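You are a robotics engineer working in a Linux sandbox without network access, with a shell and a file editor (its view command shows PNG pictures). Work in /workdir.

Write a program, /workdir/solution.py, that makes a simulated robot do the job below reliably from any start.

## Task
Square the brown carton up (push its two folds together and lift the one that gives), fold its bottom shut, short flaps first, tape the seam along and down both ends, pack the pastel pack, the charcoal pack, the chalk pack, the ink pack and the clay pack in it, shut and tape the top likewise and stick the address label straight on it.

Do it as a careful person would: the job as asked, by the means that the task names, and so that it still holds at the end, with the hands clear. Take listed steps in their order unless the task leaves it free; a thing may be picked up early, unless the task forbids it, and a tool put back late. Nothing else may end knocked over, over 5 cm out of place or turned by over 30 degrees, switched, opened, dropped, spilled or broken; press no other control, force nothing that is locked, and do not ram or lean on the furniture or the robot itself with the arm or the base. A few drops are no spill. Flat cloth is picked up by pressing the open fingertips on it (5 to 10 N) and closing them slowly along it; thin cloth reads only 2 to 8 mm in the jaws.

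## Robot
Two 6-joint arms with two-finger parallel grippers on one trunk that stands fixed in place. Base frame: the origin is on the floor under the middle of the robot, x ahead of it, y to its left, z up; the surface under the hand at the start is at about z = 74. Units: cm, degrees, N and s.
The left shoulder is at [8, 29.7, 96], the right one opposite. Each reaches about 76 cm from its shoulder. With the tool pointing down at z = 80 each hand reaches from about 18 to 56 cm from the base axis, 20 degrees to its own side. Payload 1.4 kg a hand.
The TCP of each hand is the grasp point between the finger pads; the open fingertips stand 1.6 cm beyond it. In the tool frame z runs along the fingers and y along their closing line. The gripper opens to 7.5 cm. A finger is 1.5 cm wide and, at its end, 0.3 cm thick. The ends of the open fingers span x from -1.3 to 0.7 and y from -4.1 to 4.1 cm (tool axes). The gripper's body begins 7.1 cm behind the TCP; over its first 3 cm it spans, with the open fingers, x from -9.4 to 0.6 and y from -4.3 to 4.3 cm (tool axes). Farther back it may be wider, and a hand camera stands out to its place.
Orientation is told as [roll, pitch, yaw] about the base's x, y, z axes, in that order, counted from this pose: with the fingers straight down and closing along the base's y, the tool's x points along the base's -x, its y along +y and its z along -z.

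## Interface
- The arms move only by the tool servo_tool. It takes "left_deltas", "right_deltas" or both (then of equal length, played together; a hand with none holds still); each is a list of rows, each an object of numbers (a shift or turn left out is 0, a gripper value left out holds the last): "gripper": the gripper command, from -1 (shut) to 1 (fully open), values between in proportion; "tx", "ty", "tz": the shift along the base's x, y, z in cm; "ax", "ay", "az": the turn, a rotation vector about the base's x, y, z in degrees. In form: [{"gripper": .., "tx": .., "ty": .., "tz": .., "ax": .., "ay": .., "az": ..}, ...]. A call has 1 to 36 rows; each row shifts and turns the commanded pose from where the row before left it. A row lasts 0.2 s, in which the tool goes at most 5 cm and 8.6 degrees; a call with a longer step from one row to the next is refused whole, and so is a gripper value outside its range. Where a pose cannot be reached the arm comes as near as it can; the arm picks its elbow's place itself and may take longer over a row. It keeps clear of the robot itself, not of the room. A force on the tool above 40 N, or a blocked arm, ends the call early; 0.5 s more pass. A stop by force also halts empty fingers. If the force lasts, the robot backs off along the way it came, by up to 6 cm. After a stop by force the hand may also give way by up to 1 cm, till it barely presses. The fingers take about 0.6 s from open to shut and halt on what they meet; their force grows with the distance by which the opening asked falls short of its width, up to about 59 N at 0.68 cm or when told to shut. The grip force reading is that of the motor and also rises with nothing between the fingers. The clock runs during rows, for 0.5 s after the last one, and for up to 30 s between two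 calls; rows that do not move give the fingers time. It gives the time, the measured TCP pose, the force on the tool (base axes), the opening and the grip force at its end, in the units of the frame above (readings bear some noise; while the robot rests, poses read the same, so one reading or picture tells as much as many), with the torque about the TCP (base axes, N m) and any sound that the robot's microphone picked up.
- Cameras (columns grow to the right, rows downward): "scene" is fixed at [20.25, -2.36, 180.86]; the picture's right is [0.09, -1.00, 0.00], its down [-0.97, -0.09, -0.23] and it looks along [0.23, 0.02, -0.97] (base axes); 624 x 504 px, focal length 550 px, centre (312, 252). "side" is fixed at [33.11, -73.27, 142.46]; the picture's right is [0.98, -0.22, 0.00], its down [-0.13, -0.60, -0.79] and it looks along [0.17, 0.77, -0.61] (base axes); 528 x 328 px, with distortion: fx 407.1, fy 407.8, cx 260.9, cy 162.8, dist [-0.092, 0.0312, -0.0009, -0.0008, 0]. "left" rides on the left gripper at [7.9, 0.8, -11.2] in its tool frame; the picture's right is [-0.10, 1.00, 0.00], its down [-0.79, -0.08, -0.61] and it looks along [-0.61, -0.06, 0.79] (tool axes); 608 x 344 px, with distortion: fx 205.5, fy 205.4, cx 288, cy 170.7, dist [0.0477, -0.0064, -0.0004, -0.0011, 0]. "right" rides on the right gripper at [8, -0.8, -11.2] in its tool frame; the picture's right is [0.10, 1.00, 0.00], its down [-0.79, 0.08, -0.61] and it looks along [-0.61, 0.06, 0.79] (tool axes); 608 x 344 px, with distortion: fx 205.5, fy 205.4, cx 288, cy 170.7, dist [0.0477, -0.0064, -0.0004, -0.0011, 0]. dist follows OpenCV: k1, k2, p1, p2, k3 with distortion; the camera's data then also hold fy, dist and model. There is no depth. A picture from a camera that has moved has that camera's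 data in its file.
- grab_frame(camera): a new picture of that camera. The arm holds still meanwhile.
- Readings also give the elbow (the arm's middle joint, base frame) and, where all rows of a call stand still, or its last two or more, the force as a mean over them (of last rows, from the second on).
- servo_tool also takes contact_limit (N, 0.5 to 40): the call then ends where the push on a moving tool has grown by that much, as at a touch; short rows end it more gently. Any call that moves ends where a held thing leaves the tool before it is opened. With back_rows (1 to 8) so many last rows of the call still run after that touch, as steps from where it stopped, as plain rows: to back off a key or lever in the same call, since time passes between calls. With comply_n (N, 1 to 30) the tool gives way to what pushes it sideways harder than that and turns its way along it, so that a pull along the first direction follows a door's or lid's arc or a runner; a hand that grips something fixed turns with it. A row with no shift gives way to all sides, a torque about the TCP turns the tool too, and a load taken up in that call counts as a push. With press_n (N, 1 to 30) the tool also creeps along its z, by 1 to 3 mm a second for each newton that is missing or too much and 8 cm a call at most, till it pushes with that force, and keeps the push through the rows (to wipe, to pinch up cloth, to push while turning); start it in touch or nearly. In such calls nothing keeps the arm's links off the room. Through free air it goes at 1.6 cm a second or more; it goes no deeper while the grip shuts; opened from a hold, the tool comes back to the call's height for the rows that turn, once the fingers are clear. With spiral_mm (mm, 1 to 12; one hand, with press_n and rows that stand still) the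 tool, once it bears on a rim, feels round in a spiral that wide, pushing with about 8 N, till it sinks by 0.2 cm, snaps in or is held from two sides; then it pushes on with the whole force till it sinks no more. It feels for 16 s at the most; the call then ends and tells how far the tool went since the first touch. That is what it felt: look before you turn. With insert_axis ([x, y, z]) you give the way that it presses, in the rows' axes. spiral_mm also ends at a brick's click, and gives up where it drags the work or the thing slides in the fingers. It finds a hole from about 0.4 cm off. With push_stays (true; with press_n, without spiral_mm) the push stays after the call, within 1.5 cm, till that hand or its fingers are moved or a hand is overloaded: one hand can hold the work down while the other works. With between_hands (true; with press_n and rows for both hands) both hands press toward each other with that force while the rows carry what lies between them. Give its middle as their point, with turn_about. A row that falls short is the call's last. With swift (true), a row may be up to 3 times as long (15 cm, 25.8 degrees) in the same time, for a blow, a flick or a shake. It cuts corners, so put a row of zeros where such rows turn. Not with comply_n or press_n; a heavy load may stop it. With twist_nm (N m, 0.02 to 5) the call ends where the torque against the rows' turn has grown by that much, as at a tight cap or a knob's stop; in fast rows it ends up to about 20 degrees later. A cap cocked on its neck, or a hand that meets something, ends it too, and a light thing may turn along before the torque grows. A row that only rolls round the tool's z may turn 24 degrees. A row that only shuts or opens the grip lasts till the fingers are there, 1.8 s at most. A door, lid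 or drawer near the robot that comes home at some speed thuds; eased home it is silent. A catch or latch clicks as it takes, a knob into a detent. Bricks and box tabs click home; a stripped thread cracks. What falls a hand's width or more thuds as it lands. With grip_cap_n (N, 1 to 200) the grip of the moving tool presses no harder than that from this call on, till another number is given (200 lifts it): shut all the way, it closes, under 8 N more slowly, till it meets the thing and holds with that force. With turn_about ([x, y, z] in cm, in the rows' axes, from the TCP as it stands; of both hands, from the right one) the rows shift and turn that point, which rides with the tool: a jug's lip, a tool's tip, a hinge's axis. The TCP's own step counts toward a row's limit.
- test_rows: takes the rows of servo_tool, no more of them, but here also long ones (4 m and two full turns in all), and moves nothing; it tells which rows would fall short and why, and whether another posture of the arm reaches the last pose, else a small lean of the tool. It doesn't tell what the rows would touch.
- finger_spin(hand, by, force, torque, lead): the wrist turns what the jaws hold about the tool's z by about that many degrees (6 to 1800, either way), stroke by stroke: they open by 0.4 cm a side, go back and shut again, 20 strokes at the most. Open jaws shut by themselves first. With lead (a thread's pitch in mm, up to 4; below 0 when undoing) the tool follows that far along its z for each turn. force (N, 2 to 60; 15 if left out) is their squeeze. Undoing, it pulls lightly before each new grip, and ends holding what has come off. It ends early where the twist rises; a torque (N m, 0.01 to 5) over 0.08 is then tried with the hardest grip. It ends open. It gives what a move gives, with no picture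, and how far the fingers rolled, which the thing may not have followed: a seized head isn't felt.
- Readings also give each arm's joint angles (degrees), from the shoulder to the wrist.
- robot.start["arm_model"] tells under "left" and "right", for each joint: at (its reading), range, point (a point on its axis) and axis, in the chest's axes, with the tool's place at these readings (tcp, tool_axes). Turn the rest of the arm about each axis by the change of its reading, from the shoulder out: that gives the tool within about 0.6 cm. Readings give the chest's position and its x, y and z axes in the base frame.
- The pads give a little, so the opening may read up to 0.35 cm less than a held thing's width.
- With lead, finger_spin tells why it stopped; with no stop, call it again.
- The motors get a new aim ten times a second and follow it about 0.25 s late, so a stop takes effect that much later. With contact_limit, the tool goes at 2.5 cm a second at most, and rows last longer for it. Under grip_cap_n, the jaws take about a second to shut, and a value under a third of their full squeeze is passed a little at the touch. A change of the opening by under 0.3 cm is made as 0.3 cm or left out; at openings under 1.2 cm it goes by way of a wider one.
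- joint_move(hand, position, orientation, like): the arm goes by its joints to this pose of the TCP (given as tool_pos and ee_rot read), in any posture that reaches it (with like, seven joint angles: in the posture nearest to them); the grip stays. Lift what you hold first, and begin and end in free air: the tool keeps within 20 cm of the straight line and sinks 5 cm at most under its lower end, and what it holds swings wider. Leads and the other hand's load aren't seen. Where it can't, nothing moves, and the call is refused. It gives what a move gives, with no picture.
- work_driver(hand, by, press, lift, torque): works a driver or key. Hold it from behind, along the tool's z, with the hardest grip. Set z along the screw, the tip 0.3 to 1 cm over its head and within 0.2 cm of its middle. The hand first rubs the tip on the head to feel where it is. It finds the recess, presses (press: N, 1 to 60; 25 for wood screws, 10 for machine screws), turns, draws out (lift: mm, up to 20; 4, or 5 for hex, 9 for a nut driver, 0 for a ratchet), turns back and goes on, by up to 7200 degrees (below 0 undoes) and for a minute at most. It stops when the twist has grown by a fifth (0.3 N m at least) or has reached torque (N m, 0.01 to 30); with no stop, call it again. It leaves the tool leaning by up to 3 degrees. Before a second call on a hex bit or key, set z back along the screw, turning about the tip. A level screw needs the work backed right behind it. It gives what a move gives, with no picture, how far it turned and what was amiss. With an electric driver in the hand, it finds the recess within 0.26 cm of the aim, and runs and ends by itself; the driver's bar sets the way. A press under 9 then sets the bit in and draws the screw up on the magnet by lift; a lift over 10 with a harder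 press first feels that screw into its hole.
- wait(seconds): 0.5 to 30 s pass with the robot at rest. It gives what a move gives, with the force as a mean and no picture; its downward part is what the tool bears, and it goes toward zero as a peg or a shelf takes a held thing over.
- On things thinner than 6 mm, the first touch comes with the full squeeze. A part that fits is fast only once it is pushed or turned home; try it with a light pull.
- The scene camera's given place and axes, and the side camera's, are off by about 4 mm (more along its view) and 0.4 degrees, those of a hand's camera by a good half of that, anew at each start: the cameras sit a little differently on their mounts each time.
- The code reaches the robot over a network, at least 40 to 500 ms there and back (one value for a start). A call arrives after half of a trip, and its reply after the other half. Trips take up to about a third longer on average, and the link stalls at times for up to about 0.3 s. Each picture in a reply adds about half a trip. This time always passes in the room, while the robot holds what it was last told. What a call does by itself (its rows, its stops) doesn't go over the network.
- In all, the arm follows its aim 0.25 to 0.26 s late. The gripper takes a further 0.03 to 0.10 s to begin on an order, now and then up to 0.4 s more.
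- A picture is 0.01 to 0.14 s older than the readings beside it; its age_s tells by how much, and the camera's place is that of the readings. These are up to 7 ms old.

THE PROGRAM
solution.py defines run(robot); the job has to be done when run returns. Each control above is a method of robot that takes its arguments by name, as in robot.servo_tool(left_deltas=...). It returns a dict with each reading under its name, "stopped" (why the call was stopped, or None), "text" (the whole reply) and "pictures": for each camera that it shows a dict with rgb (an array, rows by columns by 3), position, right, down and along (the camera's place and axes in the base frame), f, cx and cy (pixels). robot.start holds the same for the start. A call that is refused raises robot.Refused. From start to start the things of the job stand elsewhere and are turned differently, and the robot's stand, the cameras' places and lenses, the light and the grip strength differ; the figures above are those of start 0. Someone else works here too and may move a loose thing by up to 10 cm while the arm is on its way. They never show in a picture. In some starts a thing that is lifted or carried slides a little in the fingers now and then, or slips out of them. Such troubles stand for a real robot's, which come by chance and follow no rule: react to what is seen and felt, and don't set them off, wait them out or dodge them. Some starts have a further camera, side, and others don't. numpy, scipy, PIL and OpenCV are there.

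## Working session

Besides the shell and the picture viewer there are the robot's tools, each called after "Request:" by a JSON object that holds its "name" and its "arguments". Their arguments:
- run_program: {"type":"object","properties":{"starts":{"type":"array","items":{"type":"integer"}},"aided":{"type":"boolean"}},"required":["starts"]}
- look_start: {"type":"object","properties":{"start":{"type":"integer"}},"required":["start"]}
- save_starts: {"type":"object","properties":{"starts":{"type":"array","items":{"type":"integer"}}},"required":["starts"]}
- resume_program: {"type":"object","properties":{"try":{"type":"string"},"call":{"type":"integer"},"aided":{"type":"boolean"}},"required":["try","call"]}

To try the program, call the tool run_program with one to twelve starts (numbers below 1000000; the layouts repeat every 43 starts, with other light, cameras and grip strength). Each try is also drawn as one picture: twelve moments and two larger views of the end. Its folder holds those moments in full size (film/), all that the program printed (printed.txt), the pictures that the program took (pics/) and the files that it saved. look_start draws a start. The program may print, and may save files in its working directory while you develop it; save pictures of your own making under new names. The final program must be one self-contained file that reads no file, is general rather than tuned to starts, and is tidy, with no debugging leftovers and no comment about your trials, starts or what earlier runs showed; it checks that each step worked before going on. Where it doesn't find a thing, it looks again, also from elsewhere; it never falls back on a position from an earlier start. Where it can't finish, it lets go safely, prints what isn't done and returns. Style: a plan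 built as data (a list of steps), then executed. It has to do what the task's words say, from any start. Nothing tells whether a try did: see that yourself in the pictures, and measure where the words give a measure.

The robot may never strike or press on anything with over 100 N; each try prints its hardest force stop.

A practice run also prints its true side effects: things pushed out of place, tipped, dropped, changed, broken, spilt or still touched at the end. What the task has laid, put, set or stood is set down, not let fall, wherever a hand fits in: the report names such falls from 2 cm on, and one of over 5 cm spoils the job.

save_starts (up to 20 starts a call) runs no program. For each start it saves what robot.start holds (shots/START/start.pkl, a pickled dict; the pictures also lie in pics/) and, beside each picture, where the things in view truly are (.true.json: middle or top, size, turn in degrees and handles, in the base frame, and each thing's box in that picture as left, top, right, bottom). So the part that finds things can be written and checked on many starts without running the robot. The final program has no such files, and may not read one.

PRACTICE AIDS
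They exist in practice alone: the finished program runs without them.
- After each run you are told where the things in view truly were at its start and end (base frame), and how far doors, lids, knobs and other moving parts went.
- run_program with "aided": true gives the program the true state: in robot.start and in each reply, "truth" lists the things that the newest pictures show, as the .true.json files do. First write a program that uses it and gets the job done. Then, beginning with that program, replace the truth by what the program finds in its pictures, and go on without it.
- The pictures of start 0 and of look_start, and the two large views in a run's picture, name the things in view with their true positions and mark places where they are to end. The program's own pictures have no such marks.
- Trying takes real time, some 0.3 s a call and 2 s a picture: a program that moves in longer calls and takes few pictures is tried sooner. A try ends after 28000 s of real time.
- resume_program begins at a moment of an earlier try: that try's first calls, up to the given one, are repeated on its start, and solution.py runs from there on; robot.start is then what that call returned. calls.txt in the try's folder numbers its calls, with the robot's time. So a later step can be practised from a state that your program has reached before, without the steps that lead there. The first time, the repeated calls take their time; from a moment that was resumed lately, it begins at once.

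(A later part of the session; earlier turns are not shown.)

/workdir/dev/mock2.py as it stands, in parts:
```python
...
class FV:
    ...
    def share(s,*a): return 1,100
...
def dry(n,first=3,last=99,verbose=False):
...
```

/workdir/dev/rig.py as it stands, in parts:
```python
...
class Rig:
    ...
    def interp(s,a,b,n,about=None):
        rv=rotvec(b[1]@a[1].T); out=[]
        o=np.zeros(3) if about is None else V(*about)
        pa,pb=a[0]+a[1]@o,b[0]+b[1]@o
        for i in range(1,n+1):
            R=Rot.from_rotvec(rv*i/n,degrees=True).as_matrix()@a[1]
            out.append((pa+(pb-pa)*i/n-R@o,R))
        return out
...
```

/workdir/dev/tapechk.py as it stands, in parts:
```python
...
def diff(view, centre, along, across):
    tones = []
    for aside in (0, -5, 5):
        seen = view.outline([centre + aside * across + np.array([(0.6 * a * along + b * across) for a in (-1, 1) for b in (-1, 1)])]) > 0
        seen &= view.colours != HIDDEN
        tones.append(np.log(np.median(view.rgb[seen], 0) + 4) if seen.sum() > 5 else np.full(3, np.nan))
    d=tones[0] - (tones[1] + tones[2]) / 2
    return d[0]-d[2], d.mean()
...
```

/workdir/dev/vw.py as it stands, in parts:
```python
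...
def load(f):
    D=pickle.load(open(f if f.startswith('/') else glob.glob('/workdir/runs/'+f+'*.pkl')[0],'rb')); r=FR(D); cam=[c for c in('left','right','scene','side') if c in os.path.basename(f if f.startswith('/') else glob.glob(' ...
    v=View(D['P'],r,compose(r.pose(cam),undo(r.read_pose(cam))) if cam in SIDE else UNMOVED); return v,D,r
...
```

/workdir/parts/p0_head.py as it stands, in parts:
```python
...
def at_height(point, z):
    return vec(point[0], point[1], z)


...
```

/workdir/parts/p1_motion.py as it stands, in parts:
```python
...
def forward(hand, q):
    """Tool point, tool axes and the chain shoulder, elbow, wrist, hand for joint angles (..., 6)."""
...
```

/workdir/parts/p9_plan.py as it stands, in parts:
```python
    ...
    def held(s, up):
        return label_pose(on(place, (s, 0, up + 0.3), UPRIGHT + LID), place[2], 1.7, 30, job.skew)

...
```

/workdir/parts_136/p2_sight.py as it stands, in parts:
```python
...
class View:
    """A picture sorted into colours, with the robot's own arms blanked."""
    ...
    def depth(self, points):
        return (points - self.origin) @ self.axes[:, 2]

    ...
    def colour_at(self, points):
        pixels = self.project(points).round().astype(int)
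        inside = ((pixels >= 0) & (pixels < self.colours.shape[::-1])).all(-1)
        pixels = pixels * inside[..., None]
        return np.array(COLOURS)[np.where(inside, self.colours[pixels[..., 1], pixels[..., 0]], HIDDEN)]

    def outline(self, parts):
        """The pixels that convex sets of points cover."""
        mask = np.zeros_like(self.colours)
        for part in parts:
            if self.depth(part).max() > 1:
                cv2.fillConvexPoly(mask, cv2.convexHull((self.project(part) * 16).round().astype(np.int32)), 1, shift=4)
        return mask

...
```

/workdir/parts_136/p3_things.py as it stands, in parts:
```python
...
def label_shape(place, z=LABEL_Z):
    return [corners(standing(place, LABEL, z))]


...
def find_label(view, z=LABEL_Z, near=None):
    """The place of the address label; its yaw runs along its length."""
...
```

View /workdir/v/m.png

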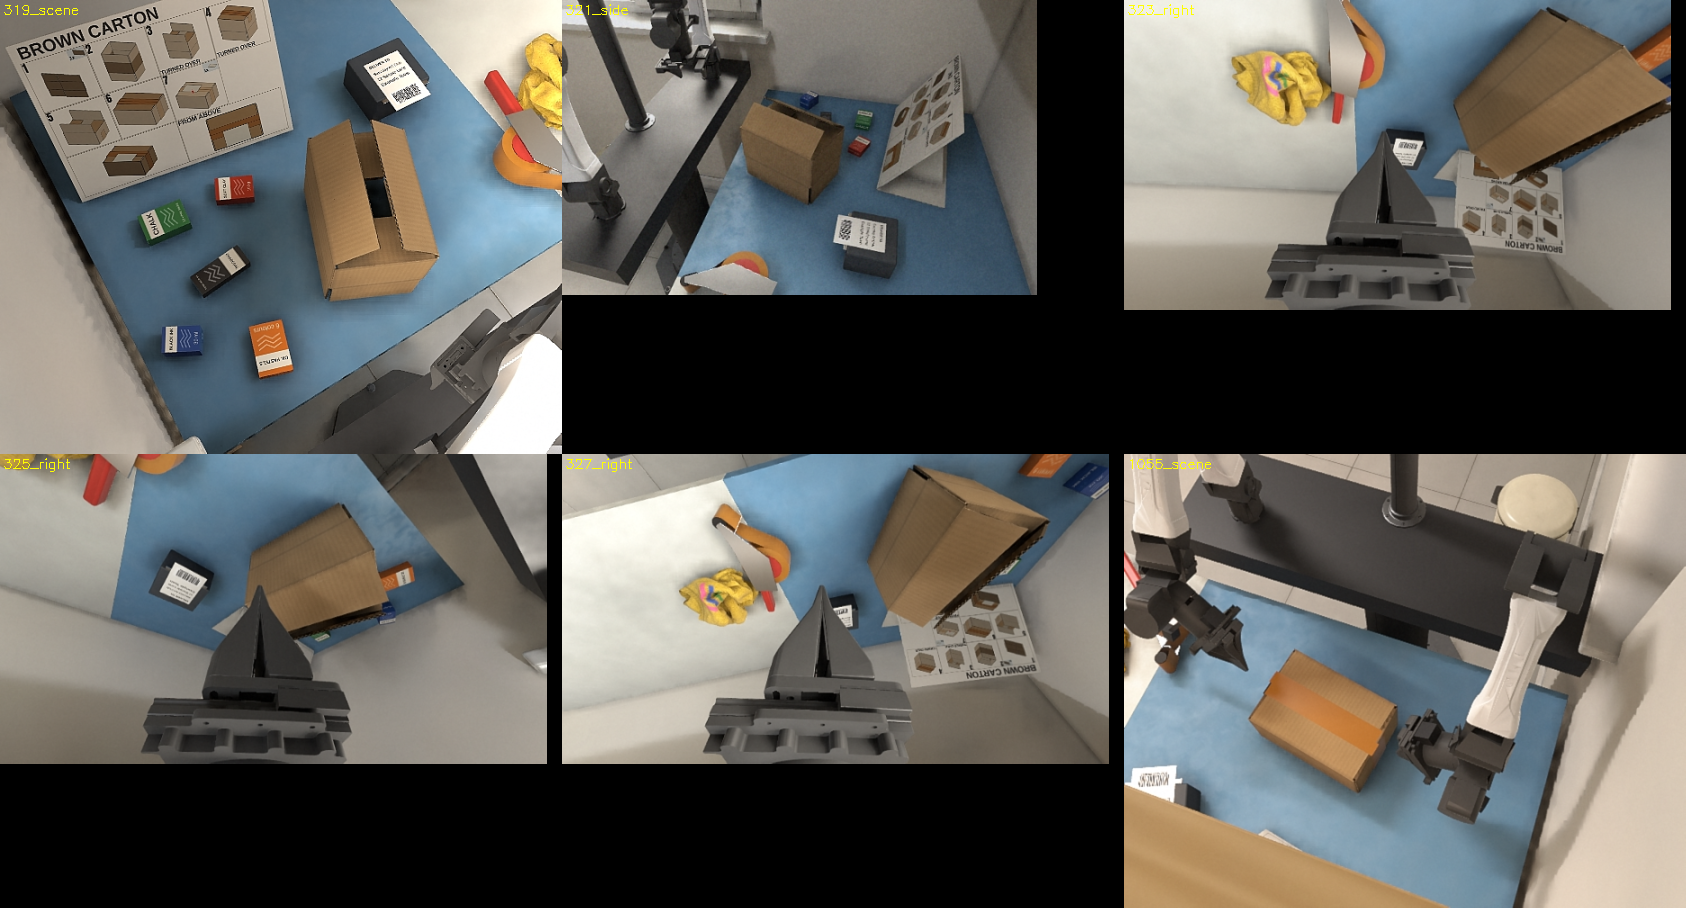

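```bash
cd /workdir; ls -l --time-style=full-iso runs/137_start*/log.txt | awk '{print $7,$9}'; grep -h "seek label" runs/13[67]_start*/log.txt | sed 's/.*err//' | sort | uniq -c | sort -rn | awk '{print}' | head -70 | paste - - - ; grep "seek label" runs/137_start51/log.txt; cd dev; cat > t1.py <<'EOF'
import mock2, dv, inspect, sys
from dv import *
old=dv.Job.route
def route(s,h,goal,width):
    t=time.time(); w=old(s,h,goal,width); q=np.array([np.interp(np.linspace(0,3,31),range(4),j) for j in w.T]).T
    p=forward(h,q)[0]; L=np.abs(np.diff(w,axis=0)).max(-1).sum(); L0=np.abs(w[0]-w[-1]).max()
    if L>L0+40 or s.held[h]=='gun' and p[:,2].max()>100: print('  ',h,s.held[h],[f.function for f in inspect.stack()[2:4]],'L %d/%d'%(L,L0),'z',p[[0,-1],2].round(),p[:,2].max().round(),'%.1fs'%(time.time()-t))
    return w
dv.Job.route=route
for n in sys.argv[1:]: mock2.dry(int(n))
EOF
export OMP_NUM_THREADS=1; python3 t1.py 7 11 17
```

```text
07:05:55.830614333 runs/137_start3/log.txt
06:50:35.604845677 runs/137_start37/log.txt
06:52:52.495439249 runs/137_start44/log.txt
06:55:09.147196210 runs/137_start47/log.txt
06:49:41.807276948 runs/137_start49/log.txt
06:55:45.315745622 runs/137_start51/log.txt
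06:56:32.366706953 runs/137_start54/log.txt
06:52:24.360129955 runs/137_start56/log.txt
06:55:51.785323157 runs/137_start58/log.txt
06:59:57.620536372 runs/137_start60/log.txt
06:58:08.730831968 runs/137_start61/log.txt
06:33:46.075689978 runs/137_start7/log.txt
      3  [0.2 0.2 0.5]	      2  [-0.7  0.   0.4]	      2  [-0.3  0.9 -0.6]
      2  [-0.1 -0.2  0.4]	      2  [-0.1  0.6 -0.2]	      2  [ 1.2 -0.4  1. ]
      2  [ 0.1 -0.7 -0.1]	      1  [0.4 0.4 0.4]	      1  [0.4 0.4 0.3]
      1  [0.4 0.3 0.8]	      1  [0.3 0.4 1. ]	      1  [0.3 0.4 0.3]
      1  [0.2 0.4 0.4]	      1  [0.2 0.4 0.3]	      1  [0.1 0.9 0.3]
      1  [0.1 0.4 0.4]	      1  [-0.6  0.   0.2]	      1  [-0.4  1.   0. ]
      1  [-0.3 -0.3  0.1]	      1  [-0.3  1.  -0. ]	      1  [-0.3  1.   0. ]
      1  [-0.3  0.9 -0.7]	      1  [-0.3  0.6  1.1]	      1  [-0.3  0.6  1. ]
      1  [-0.3  0.6  0.4]	      1  [-0.3  0.4 -0.8]	      1  [-0.3  0.4 -0.7]
      1  [-0.1 -0.1 -0.3]	      1  [-0.1  0.6 -0. ]	      1  [-0.  -0.2  1.2]
      1  [ 1.2 -0.4  0.8]	      1  [ 0.9 -1.1 -0.9]	      1  [ 0.9 -1.1 -0.4]
      1  [ 0.8 -1.   0.2]	      1  [ 0.8 -1.   0.1]	      1  [ 0.4 -0.3 -0.3]
      1  [ 0.4  0.4 -1. ]	      1  [ 0.4  0.4 -0.9]	      1  [ 0.4  0.4 -0.8]
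      1  [ 0.3  0.3 -0.1]	      1  [ 0.1 -0.7 -0.2]	      1  [ 0.1  0.9 -0.1]
      1  [ 0.  -0.2 -0.3]	      1  [ -1.8  -3.8 -86.9]	      1  [ -1.8  -3.8 -86.7]
      1  [ -1.8  -3.7 -85.9]	      1  [ -1.7  -3.7 -85.8]	
[3 t7] seek label [ 62.8 -25.3 -61.8] err [ -1.7  -3.7 -85.8]
[1032 t1523] seek label [ 62.7 -25.4 -62.7] err [ -1.8  -3.8 -86.7]
[1041 t1540] seek label [ 62.7 -25.4 -62.9] err [ -1.8  -3.8 -86.9]
[1044 t1543] seek label [ 62.7 -25.3 -61.9] err [ -1.8  -3.7 -85.9]
   left None ['bend', 'fold_long'] L 156/29 z [93. 99.] 113.0 0.3s
   right gun ['tape_up_first_end', 'tape'] L 154/154 z [ 83. 113.] 121.0 0.2s
   right gun ['put_gun', 'tape'] L 140/140 z [115.  83.] 116.0 0.1s
   left None ['bend', 'fold_long'] L 75/31 z [85. 91.] 91.0 0.1s
   right gun ['tape_up_first_end', 'tape'] L 155/155 z [ 83. 106.] 112.0 0.1s
   right gun ['put_gun', 'tape'] L 140/140 z [108.  83.] 115.0 0.1s
7 f23 W[40  0] t1097
   left None ['bend', 'fold_long'] L 81/29 z [93. 99.] 99.0 0.3s
   right gun ['tape_up_first_end', 'tape'] L 124/124 z [ 83. 113.] 113.0 0.1s
   right gun ['put_gun', 'tape'] L 140/130 z [115.  83.] 121.0 0.1s
   left clay ['stow', 'pack'] L 73/28 z [81. 97.] 105.0 0.1s
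   left None ['bend', 'fold_long'] L 107/31 z [85. 91.] 130.0 0.2s
   right gun ['tape_up_first_end', 'tape'] L 125/125 z [ 83. 106.] 117.0 0.1s
   right gun ['put_gun', 'tape'] L 147/129 z [108.  83.] 112.0 0.1s
11 f23 W[40  0] t1094
   left None ['bend', 'fold_long'] L 114/29 z [93. 99.] 107.0 0.3s
   right gun ['tape_up_first_end', 'tape'] L 149/149 z [ 83. 113.] 134.0 0.1s
   right gun ['put_gun', 'tape'] L 153/135 z [115.  83.] 123.0 0.1s
   left None ['bend', 'fold_long'] L 127/31 z [85. 91.] 133.0 0.2s
   right gun ['tape_up_first_end', 'tape'] L 150/150 z [ 83. 106.] 124.0 0.1s
   right gun ['put_gun', 'tape'] L 137/136 z [108.  83.] 114.0 0.1s
17 f23 W[40  0] t1127
```

```bash
cd /workdir/dev; export OMP_NUM_THREADS=1; cat vw.py; cat > t2.py <<'EOF'
from vw import *
import dv
def marks(v,z=LABEL_Z,near=None):
    p=dv.find_label(v,z,near)
    if p is None: return None
    rim = on(p, [(x, y, 0) for x in range(-2, 7) for y in (-4.8, 4.8)], z)
    sh,c=v.share(label_shape(p, z), "white", "grey")
    return p.round(1), round(sh,2), round(v.share(label_shape(p, z), "brown","mat","orange")[0],2), round(np.mean(v.colour_at(rim) == "white"),2), round(c/v.outline(label_shape(p,z)).sum(),2), round(v.outline(label_shape(p,z)).sum()/(11.4*7.6*v.focal.prod()/v.depth(at_height(p,z))**2),2)
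for f in sorted(glob.glob('/workdir/runs/13[67]_*/p001_s00_scene.pkl')):
    v,D,r=load(f); print(f[14:27],v.origin.round(),marks(v))
for f in sorted(glob.glob('/workdir/shots/*/start.pkl')):
    S=pickle.load(open(f,'rb'))
    for cam in ('scene','side'):
        if cam in S['pictures']:
            v=View(S['pictures'][cam]); print(f[15:18],cam,v.origin.round(),marks(v))
EOF
python3 t2.py
```

```text
"""views of saved pictures"""
from dv import *
import dv
class FR(Rig):
    def __init__(s,D): s.reading=D['r']; s.errors=D['errors']; s.load=dict.fromkeys(SIDE,NO_LOAD)
def load(f):
    D=pickle.load(open(f if f.startswith('/') else glob.glob('/workdir/runs/'+f+'*.pkl')[0],'rb')); r=FR(D); cam=[c for c in('left','right','scene','side') if c in os.path.basename(f if f.startswith('/') else glob.glob('/workdir/runs/'+f+'*.pkl')[0]).split('_')[-1]][0]
    v=View(D['P'],r,compose(r.pose(cam),undo(r.read_pose(cam))) if cam in SIDE else UNMOVED); return v,D,r
def tc(D):
    T={t['name']:t for t in D['truth']}; g=type('G',(),{'truth':T}); c,yaw,sh,fl=true_carton(g,T); return V(*c[:2],yaw,sh) if c is not None else None
136_start3/p0 [  6.  14. 178.] (array([ 61.7, -22.2, -33.4]), np.float64(1.0), np.float64(0.0), np.float64(0.0), np.float64(1.0), np.float64(0.91))
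136_start30/p [  2. -15. 210.] (array([ 64.9, -20.6,   0.4]), np.float64(1.0), np.float64(0.0), np.float64(0.0), np.float64(1.0), np.float64(0.97))
136_start37/p [ 25. -17. 182.] (array([ 58.1, -20.1,  16.9]), np.float64(1.0), np.float64(0.0), np.float64(0.0), np.float64(1.0), np.float64(1.07))
136_start43/p [ 16.   0. 216.] (array([ 71.2, -22.2, -28. ]), np.float64(1.0), np.float64(0.0), np.float64(0.0), np.float64(1.0), np.float64(1.0))
136_start48/p [ 13. -13. 178.] (array([ 59.8, -20.6,   1. ]), np.float64(1.0), np.float64(0.0), np.float64(0.0), np.float64(1.0), np.float64(0.99))
136_start52/p [ 26.  22. 186.] (array([ 74. , -19.3, -25.3]), np.float64(1.0), np.float64(0.0), np.float64(0.0), np.float64(1.0), np.float64(0.97))
136_start55/p [ 36.  19. 184.] (array([ 77.3, -22.7,   6.4]), np.float64(1.0), np.float64(0.0), np.float64(0.0), np.float64(1.0), np.float64(0.98))
136_start57/p [ 26.  33. 181.] (array([ 64.2, -20. ,  -0. ]), np.float64(1.0), np.float64(0.0), np.float64(0.0), np.float64(1.0), np.float64(0.91))
136_start60/p [ 21. -10. 187.] (array([ 68.6, -23.1, -17.6]), np.float64(1.0), np.float64(0.0), np.float64(0.0), np.float64(1.0), np.float64(0.99))
136_start7/p0 [ 16.  33. 173.] (array([ 62.7, -21.2,  -2.7]), np.float64(0.99), np.float64(0.0), np.float64(0.0), np.float64(1.0), np.float64(0.85))
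136_start78/p [ 13.   8. 181.] (array([ 60.7, -21.4,   1. ]), np.float64(1.0), np.float64(0.0), np.float64(0.0), np.float64(1.0), np.float64(0.99))
136_start79/p [  0.  -6. 174.] (array([ 59.5, -21.2,  -0.3]), np.float64(1.0), np.float64(0.0), np.float64(0.0), np.float64(1.0), np.float64(0.91))
137_start3/p0 [  6.  14. 178.] (array([ 61.6, -22.1, -32.8]), np.float64(1.0), np.float64(0.0), np.float64(0.0), np.float64(1.0), np.float64(0.91))
137_start37/p [ 25. -17. 182.] (array([ 58.1, -20.1,  17.3]), np.float64(1.0), np.float64(0.0), np.float64(0.0), np.float64(1.0), np.float64(1.07))
137_start44/p [ 17. -25. 179.] (array([ 65.8, -23.5,  12.5]), np.float64(1.0), np.float64(0.0), np.float64(0.0), np.float64(1.0), np.float64(1.02))
137_start47/p [ 24. -17. 182.] (array([ 63.9, -21. ,   0.2]), np.float64(1.0), np.float64(0.0), np.float64(0.0), np.float64(1.0), np.float64(1.01))
137_start49/p [ 41. -25. 171.] (array([ 63.2, -20. ,  -3.9]), np.float64(1.0), np.float64(0.0), np.float64(0.0), np.float64(1.0), np.float64(1.08))
137_start51/p [ 66.  25. 180.] (array([ 62.8, -25.3, -61.8]), np.float64(0.58), np.float64(0.42), np.float64(0.0), np.float64(1.0), np.float64(0.78))
137_start54/p [ -3.  -4. 209.] (array([ 74.3, -12.7,   7.1]), np.float64(1.0), np.float64(0.0), np.float64(0.0), np.float64(1.0), np.float64(0.92))
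137_start56/p [ 52.   6. 182.] (array([ 64.4, -20.4,  -0.2]), np.float64(1.0), np.float64(0.0), np.float64(0.0), np.float64(1.0), np.float64(1.09))
137_start58/p [  1. -16. 208.] (array([ 64.2, -20.1,  -0.6]), np.float64(1.0), np.float64(0.0), np.float64(0.0), np.float64(1.0), np.float64(0.96))
137_start60/p [ 21. -10. 187.] (array([ 68.6, -23.1, -17.6]), np.float64(1.0), np.float64(0.0), np.float64(0.0), np.float64(1.0), np.float64(0.99))
137_start61/p [ -8.  -2. 209.] (array([ 68.3, -10.4,  20.9]), np.float64(1.0), np.float64(0.0), np.float64(0.0), np.float64(1.0), np.float64(0.93))
137_start7/p0 [ 16.  33. 173.] (array([ 62.7, -21.2,  -2.8]), np.float64(0.99), np.float64(0.0), np.float64(0.0), np.float64(1.0), np.float64(0.85))
0/s scene [ 20.  -2. 181.] (array([ 71.2, -23.3, -28.7]), np.float64(1.0), np.float64(0.0), np.float64(0.0), np.float64(1.0), np.float64(0.96))
0/s side [ 33. -73. 142.] None
1/s scene [ 18.   5. 183.] (array([ 64.7, -23.6,  11.6]), np.float64(1.0), np.float64(0.0), np.float64(0.0), np.float64(1.0), np.float64(0.97))
1/s side [ 72. -49. 160.] (array([ 62. , -22.2,  86. ]), np.float64(0.57), np.float64(0.38), np.float64(0.0), np.float64(1.0), np.float64(1.02))
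10/ scene [ 36.   8. 181.] (array([ 74.5, -15.8,   0.2]), np.float64(1.0), np.float64(0.0), np.float64(0.0), np.float64(1.0), np.float64(1.01))
10/ side [ 55. -58. 150.] (array([ 74.1, -16.2,   0.9]), np.float64(1.0), np.float64(0.0), np.float64(0.0), np.float64(1.0), np.float64(0.93))
11/ scene [  7.  41. 210.] (array([ 74.2, -12.5,   8.1]), np.float64(1.0), np.float64(0.0), np.float64(0.0), np.float64(1.0), np.float64(0.9))
11/ side [ 34. -40. 167.] (array([ 73.6, -13.1,   7.8]), np.float64(1.0), np.float64(0.0), np.float64(0.0), np.float64(1.0), np.float64(0.95))
12/ scene [ 36.  17. 184.] (array([ 78.3, -23.5,   6.1]), np.float64(1.0), np.float64(0.0), np.float64(0.0), np.float64(1.0), np.float64(0.97))
12/ side [ 27. -70. 143.] (array([ 76.9, -22.9,   6.7]), np.float64(1.0), np.float64(0.0), np.float64(0.0), np.float64(1.0), np.float64(0.76))
13/ scene [ 64.  -3. 178.] (array([ 64.5, -20.4,   0.2]), np.float64(1.0), np.float64(0.0), np.float64(0.0), np.float64(1.0), np.float64(1.11))
13/ side [  6.  -2. 212.] (array([ 64.5, -20.6,   0.4]), np.float64(1.0), np.float64(0.0), np.float64(0.0), np.float64(1.0), np.float64(0.99))
14/ scene [ -3.  33. 210.] (array([ 64.1, -20.5,  -0.7]), np.float64(1.0), np.float64(0.0), np.float64(0.0), np.float64(1.0), np.float64(0.91))
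14/ side [ 59. -60. 151.] (array([ 64.8, -20.6,  -0.2]), np.float64(1.0), np.float64(0.0), np.float64(0.0), np.float64(1.0), np.float64(0.98))
15/ scene [ 24.  21. 180.] (array([ 64.8, -20.7,   0.9]), np.float64(1.0), np.float64(0.0), np.float64(0.0), np.float64(1.0), np.float64(0.96))
15/ side [ 45. -62. 148.] (array([ 65.3, -21.1,  -0.3]), np.float64(1.0), np.float64(0.0), np.float64(0.0), np.float64(1.0), np.float64(0.92))
16/ scene [ 32. -14. 178.] (array([ 73.7, -20.4,   0.2]), np.float64(1.0), np.float64(0.0), np.float64(0.0), np.float64(1.0), np.float64(1.03))
16/ side [  8. -85. 165.] (array([ 74. , -21.1,   0.8]), np.float64(1.0), np.float64(0.0), np.float64(0.0), np.float64(1.0), np.float64(0.75))
17/ scene [ 27.  25. 184.] (array([ 68.3, -22.5, -17.5]), np.float64(1.0), np.float64(0.0), np.float64(0.0), np.float64(1.0), np.float64(0.99))
17/ side [ 61. -69. 147.] (array([ 68.9, -22.9, -18. ]), np.float64(1.0), np.float64(0.0), np.float64(0.0), np.float64(1.0), np.float64(0.91))
18/ scene [ 19.  27. 182.] (array([67.1, -9.7, 20.1]), np.float64(1.0), np.float64(0.0), np.float64(0.0), np.float64(1.0), np.float64(0.97))
18/ side [ 60. -41. 162.] (array([68. , -9.6, 21.1]), np.float64(1.0), np.float64(0.0), np.float64(0.0), np.float64(1.0), np.float64(1.05))
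19/ scene [ 18.  31. 178.] (array([ 64.2, -20.9,   0.3]), np.float64(1.0), np.float64(0.0), np.float64(0.0), np.float64(1.0), np.float64(0.93))
19/ side [ 17. -64. 146.] (array([ 65. , -20.4,  -0.1]), np.float64(1.0), np.float64(0.0), np.float64(0.0), np.float64(1.0), np.float64(0.8))
2/s scene [ 21.  30. 183.] (array([ 60.1, -26.8,  11.3]), np.float64(1.0), np.float64(0.0), np.float64(0.0), np.float64(1.0), np.float64(0.98))
2/s side [ 64. -68. 148.] (array([ 60.7, -26.5,  11.6]), np.float64(1.0), np.float64(0.0), np.float64(0.0), np.float64(1.0), np.float64(0.95))
20/ scene [ 44.  31. 182.] (array([ 74.6, -20.2,  -2.4]), np.float64(1.0), np.float64(0.0), np.float64(0.0), np.float64(1.0), np.float64(1.0))
20/ side [ 60. -86. 173.] (array([ 74.9, -21.1,  -3.2]), np.float64(1.0), np.float64(0.0), np.float64(0.0), np.float64(1.0), np.float64(0.89))
21/ scene [ 25.  34. 183.] (array([ 72.7, -12.2,  -1.3]), np.float64(1.0), np.float64(0.0), np.float64(0.0), np.float64(1.0), np.float64(0.92))
21/ side [ 71. -36. 164.] None
22/ scene [ 20. -30. 174.] (array([ 59.8, -21. ,  -0.7]), np.float64(1.0), np.float64(0.0), np.float64(0.0), np.float64(1.0), np.float64(1.01))
22/ side [-38. -95. 203.] None
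23/ scene [ 30.   8. 184.] (array([ 67.6, -24.4,   0.6]), np.float64(1.0), np.float64(0.0), np.float64(0.0), np.float64(1.0), np.float64(1.02))
23/ side [ 55. -68. 147.] (array([ 67. , -24.3,   0.4]), np.float64(1.0), np.float64(0.0), np.float64(0.0), np.float64(1.0), np.float64(0.94))
24/ scene [ 44.   8. 182.] (array([ 65. , -11.8,  11.8]), np.float64(1.0), np.float64(0.0), np.float64(0.0), np.float64(1.0), np.float64(1.04))
24/ side [  7. -54. 142.] (array([ 65.6, -12.1,  12.1]), np.float64(1.0), np.float64(0.0), np.float64(0.0), np.float64(1.0), np.float64(0.73))
25/ scene [ 25.   3. 185.] (array([ 75.8, -20. ,   9.4]), np.float64(1.0), np.float64(0.0), np.float64(0.0), np.float64(1.0), np.float64(0.99))
25/ side [ 52. -63. 155.] (array([ 75.1, -19.4,  11.2]), np.float64(1.0), np.float64(0.0), np.float64(0.0), np.float64(1.0), np.float64(0.95))
26/ scene [ 31. -14. 178.] (array([ 74.4, -25.1,   7.5]), np.float64(1.0), np.float64(0.0), np.float64(0.0), np.float64(1.0), np.float64(0.99))
26/ side [ -26. -116.  174.] (array([ 73.1, -24.5,   8.2]), np.float64(1.0), np.float64(0.0), np.float64(0.0), np.float64(1.0), np.float64(0.66))
27/ scene [ 16.  15. 180.] (array([ 60. , -24. ,  12.5]), np.float64(1.0), np.float64(0.0), np.float64(0.0), np.float64(1.0), np.float64(0.95))
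27/ side [ 19. -67. 144.] (array([ 59.8, -24.2,  13.3]), np.float64(1.0), np.float64(0.0), np.float64(0.0), np.float64(1.0), np.float64(0.8))
28/ scene [ 33.   4. 184.] (array([ 75.7, -24.2, -11.9]), np.float64(1.0), np.float64(0.0), np.float64(0.0), np.float64(1.0), np.float64(1.01))
28/ side [  7. -68. 189.] (array([ 75.4, -23.1, -11.1]), np.float64(1.0), np.float64(0.0), np.float64(0.0), np.float64(1.0), np.float64(0.9))
29/ scene [ 30.  11. 180.] (array([ 66.5, -19.2,   4.6]), np.float64(1.0), np.float64(0.0), np.float64(0.0), np.float64(1.0), np.float64(1.02))
29/ side [ 70. -42. 162.] (array([ 66.3, -20.2,   3.6]), np.float64(1.0), np.float64(0.0), np.float64(0.0), np.float64(1.0), np.float64(1.05))
3/s scene [  6.  14. 178.] (array([ 61.9, -22.3, -34.7]), np.float64(1.0), np.float64(0.0), np.float64(0.0), np.float64(1.0), np.float64(0.91))
3/s side [ 46. -73. 136.] (array([ 60.8, -20.9, -33.5]), np.float64(1.0), np.float64(0.0), np.float64(0.0), np.float64(1.0), np.float64(0.79))
30/ scene [  2. -15. 210.] (array([ 64.9, -20.6,   0.3]), np.float64(1.0), np.float64(0.0), np.float64(0.0), np.float64(1.0), np.float64(0.97))
30/ side [ 24. -51. 164.] (array([ 64.4, -21.2,   0. ]), np.float64(1.0), np.float64(0.0), np.float64(0.0), np.float64(1.0), np.float64(0.96))
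31/ scene [ 30.  17. 185.] (array([ 70.2, -25.9,  -5.4]), np.float64(1.0), np.float64(0.0), np.float64(0.0), np.float64(1.0), np.float64(0.97))
31/ side [ 21. -61. 154.] (array([ 69.9, -26.3,  -5.5]), np.float64(1.0), np.float64(0.0), np.float64(0.0), np.float64(1.0), np.float64(0.84))
32/ scene [ 10. -22. 178.] (array([ 67.8, -17.2,  -3.9]), np.float64(1.0), np.float64(0.0), np.float64(0.0), np.float64(1.0), np.float64(0.93))
32/ side [ 66. -67. 152.] (array([ 67.6, -17.3,  -4. ]), np.float64(1.0), np.float64(0.0), np.float64(0.0), np.float64(1.0), np.float64(0.92))
33/ scene [ 26. -14. 179.] (array([ 68.3, -14. ,  12.5]), np.float64(1.0), np.float64(0.0), np.float64(0.0), np.float64(1.0), np.float64(0.99))
33/ side [ 52. -87. 180.] (array([ 68.2, -14. ,  11.3]), np.float64(0.99), np.float64(0.01), np.float64(0.0), np.float64(1.0), np.float64(0.88))
34/ scene [ 12.   2. 178.] (array([ 58.7, -15.4,  11.6]), np.float64(0.99), np.float64(0.0), np.float64(0.0), np.float64(1.0), np.float64(0.97))
34/ side [ 21. -61. 142.] (array([ 59.2, -16.4,  12.4]), np.float64(1.0), np.float64(0.0), np.float64(0.0), np.float64(1.0), np.float64(0.78))
35/ scene [ 13.  10. 180.] (array([ 61.5, -19. ,  89.6]), np.float64(0.81), np.float64(0.01), np.float64(0.0), np.float64(1.0), np.float64(0.96))
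35/ side [-27. -54. 182.] (array([ 59.1, -21. ,  -0.4]), np.float64(1.0), np.float64(0.0), np.float64(0.0), np.float64(1.0), np.float64(0.83))
36/ scene [ 17.  -3. 179.] (array([ 59.5, -21.1,   0.1]), np.float64(1.0), np.float64(0.0), np.float64(0.0), np.float64(1.0), np.float64(0.99))
36/ side [ 18. -69. 136.] (array([ 59.7, -20.6,   0.5]), np.float64(1.0), np.float64(0.0), np.float64(0.0), np.float64(1.0), np.float64(0.72))
37/ scene [ 25. -17. 182.] (array([ 58.1, -20.1,  16.9]), np.float64(1.0), np.float64(0.0), np.float64(0.0), np.float64(1.0), np.float64(1.07))
37/ side [   8. -121.  202.] (array([ 58.1, -21.5,  16.5]), np.float64(1.0), np.float64(0.0), np.float64(0.0), np.float64(1.0), np.float64(0.82))
38/ scene [ 61.   2. 184.] (array([ 68.7, -23.3,  11. ]), np.float64(1.0), np.float64(0.0), np.float64(0.0), np.float64(1.0), np.float64(1.09))
38/ side [ 22. -53. 161.] (array([ 69.4, -22.4,  10.9]), np.float64(1.0), np.float64(0.0), np.float64(0.0), np.float64(1.0), np.float64(0.92))
39/ scene [ 27.   6. 185.] (array([ 68.7, -21.8, -10. ]), np.float64(1.0), np.float64(0.0), np.float64(0.0), np.float64(1.0), np.float64(1.0))
39/ side [ 53. -69. 145.] (array([ 68.3, -21.7,  -9.7]), np.float64(1.0), np.float64(0.0), np.float64(0.0), np.float64(1.0), np.float64(0.87))
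4/s scene [ 20. -12. 183.] (array([ 63.3, -20.5,   0.1]), np.float64(1.0), np.float64(0.0), np.float64(0.0), np.float64(1.0), np.float64(1.03))
4/s side [  69. -107.  218.] (array([ 64.5, -21.3,  -1.1]), np.float64(0.99), np.float64(0.01), np.float64(0.0), np.float64(1.0), np.float64(0.94))
5/s scene [ 23.  25. 176.] (array([ 60.5, -21.7,  -0.6]), np.float64(0.94), np.float64(0.0), np.float64(0.0), np.float64(1.0), np.float64(0.94))
5/s side [ 28. -63. 148.] (array([ 59.8, -20.7,   0.4]), np.float64(1.0), np.float64(0.0), np.float64(0.0), np.float64(1.0), np.float64(0.86))
6/s scene [ 25.   8. 175.] (array([ 63.8, -19.2,  -4.3]), np.float64(1.0), np.float64(0.0), np.float64(0.0), np.float64(1.0), np.float64(0.99))
6/s side [ 41. -62. 190.] (array([ 63.9, -19.3,  -4. ]), np.float64(1.0), np.float64(0.0), np.float64(0.0), np.float64(1.0), np.float64(1.0))
7/s scene [ 16.  33. 173.] (array([ 62.7, -21.2,  -3. ]), np.float64(1.0), np.float64(0.0), np.float64(0.0), np.float64(1.0), np.float64(0.86))
7/s side [ 56. -63. 145.] (array([ 62.6, -21.6,  -2.9]), np.float64(1.0), np.float64(0.0), np.float64(0.0), np.float64(1.0), np.float64(0.93))
8/s scene [  1.  -3. 180.] (array([ 65.4, -22.1,  24.2]), np.float64(1.0), np.float64(0.0), np.float64(0.0), np.float64(1.0), np.float64(0.94))
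8/s side [ 64. -59. 155.] (array([ 64.2, -21.9,  23.9]), np.float64(0.98), np.float64(0.02), np.float64(0.06), np.float64(1.0), np.float64(1.01))
9/s scene [  5.  -7. 217.] (array([ 73.2, -18.6, -24.9]), np.float64(1.0), np.float64(0.0), np.float64(0.0), np.float64(1.0), np.float64(0.97))
9/s side [ 18. -63. 151.] (array([ 73.7, -18.1, -26.4]), np.float64(1.0), np.float64(0.0), np.float64(0.0), np.float64(1.0), np.float64(0.8))
```

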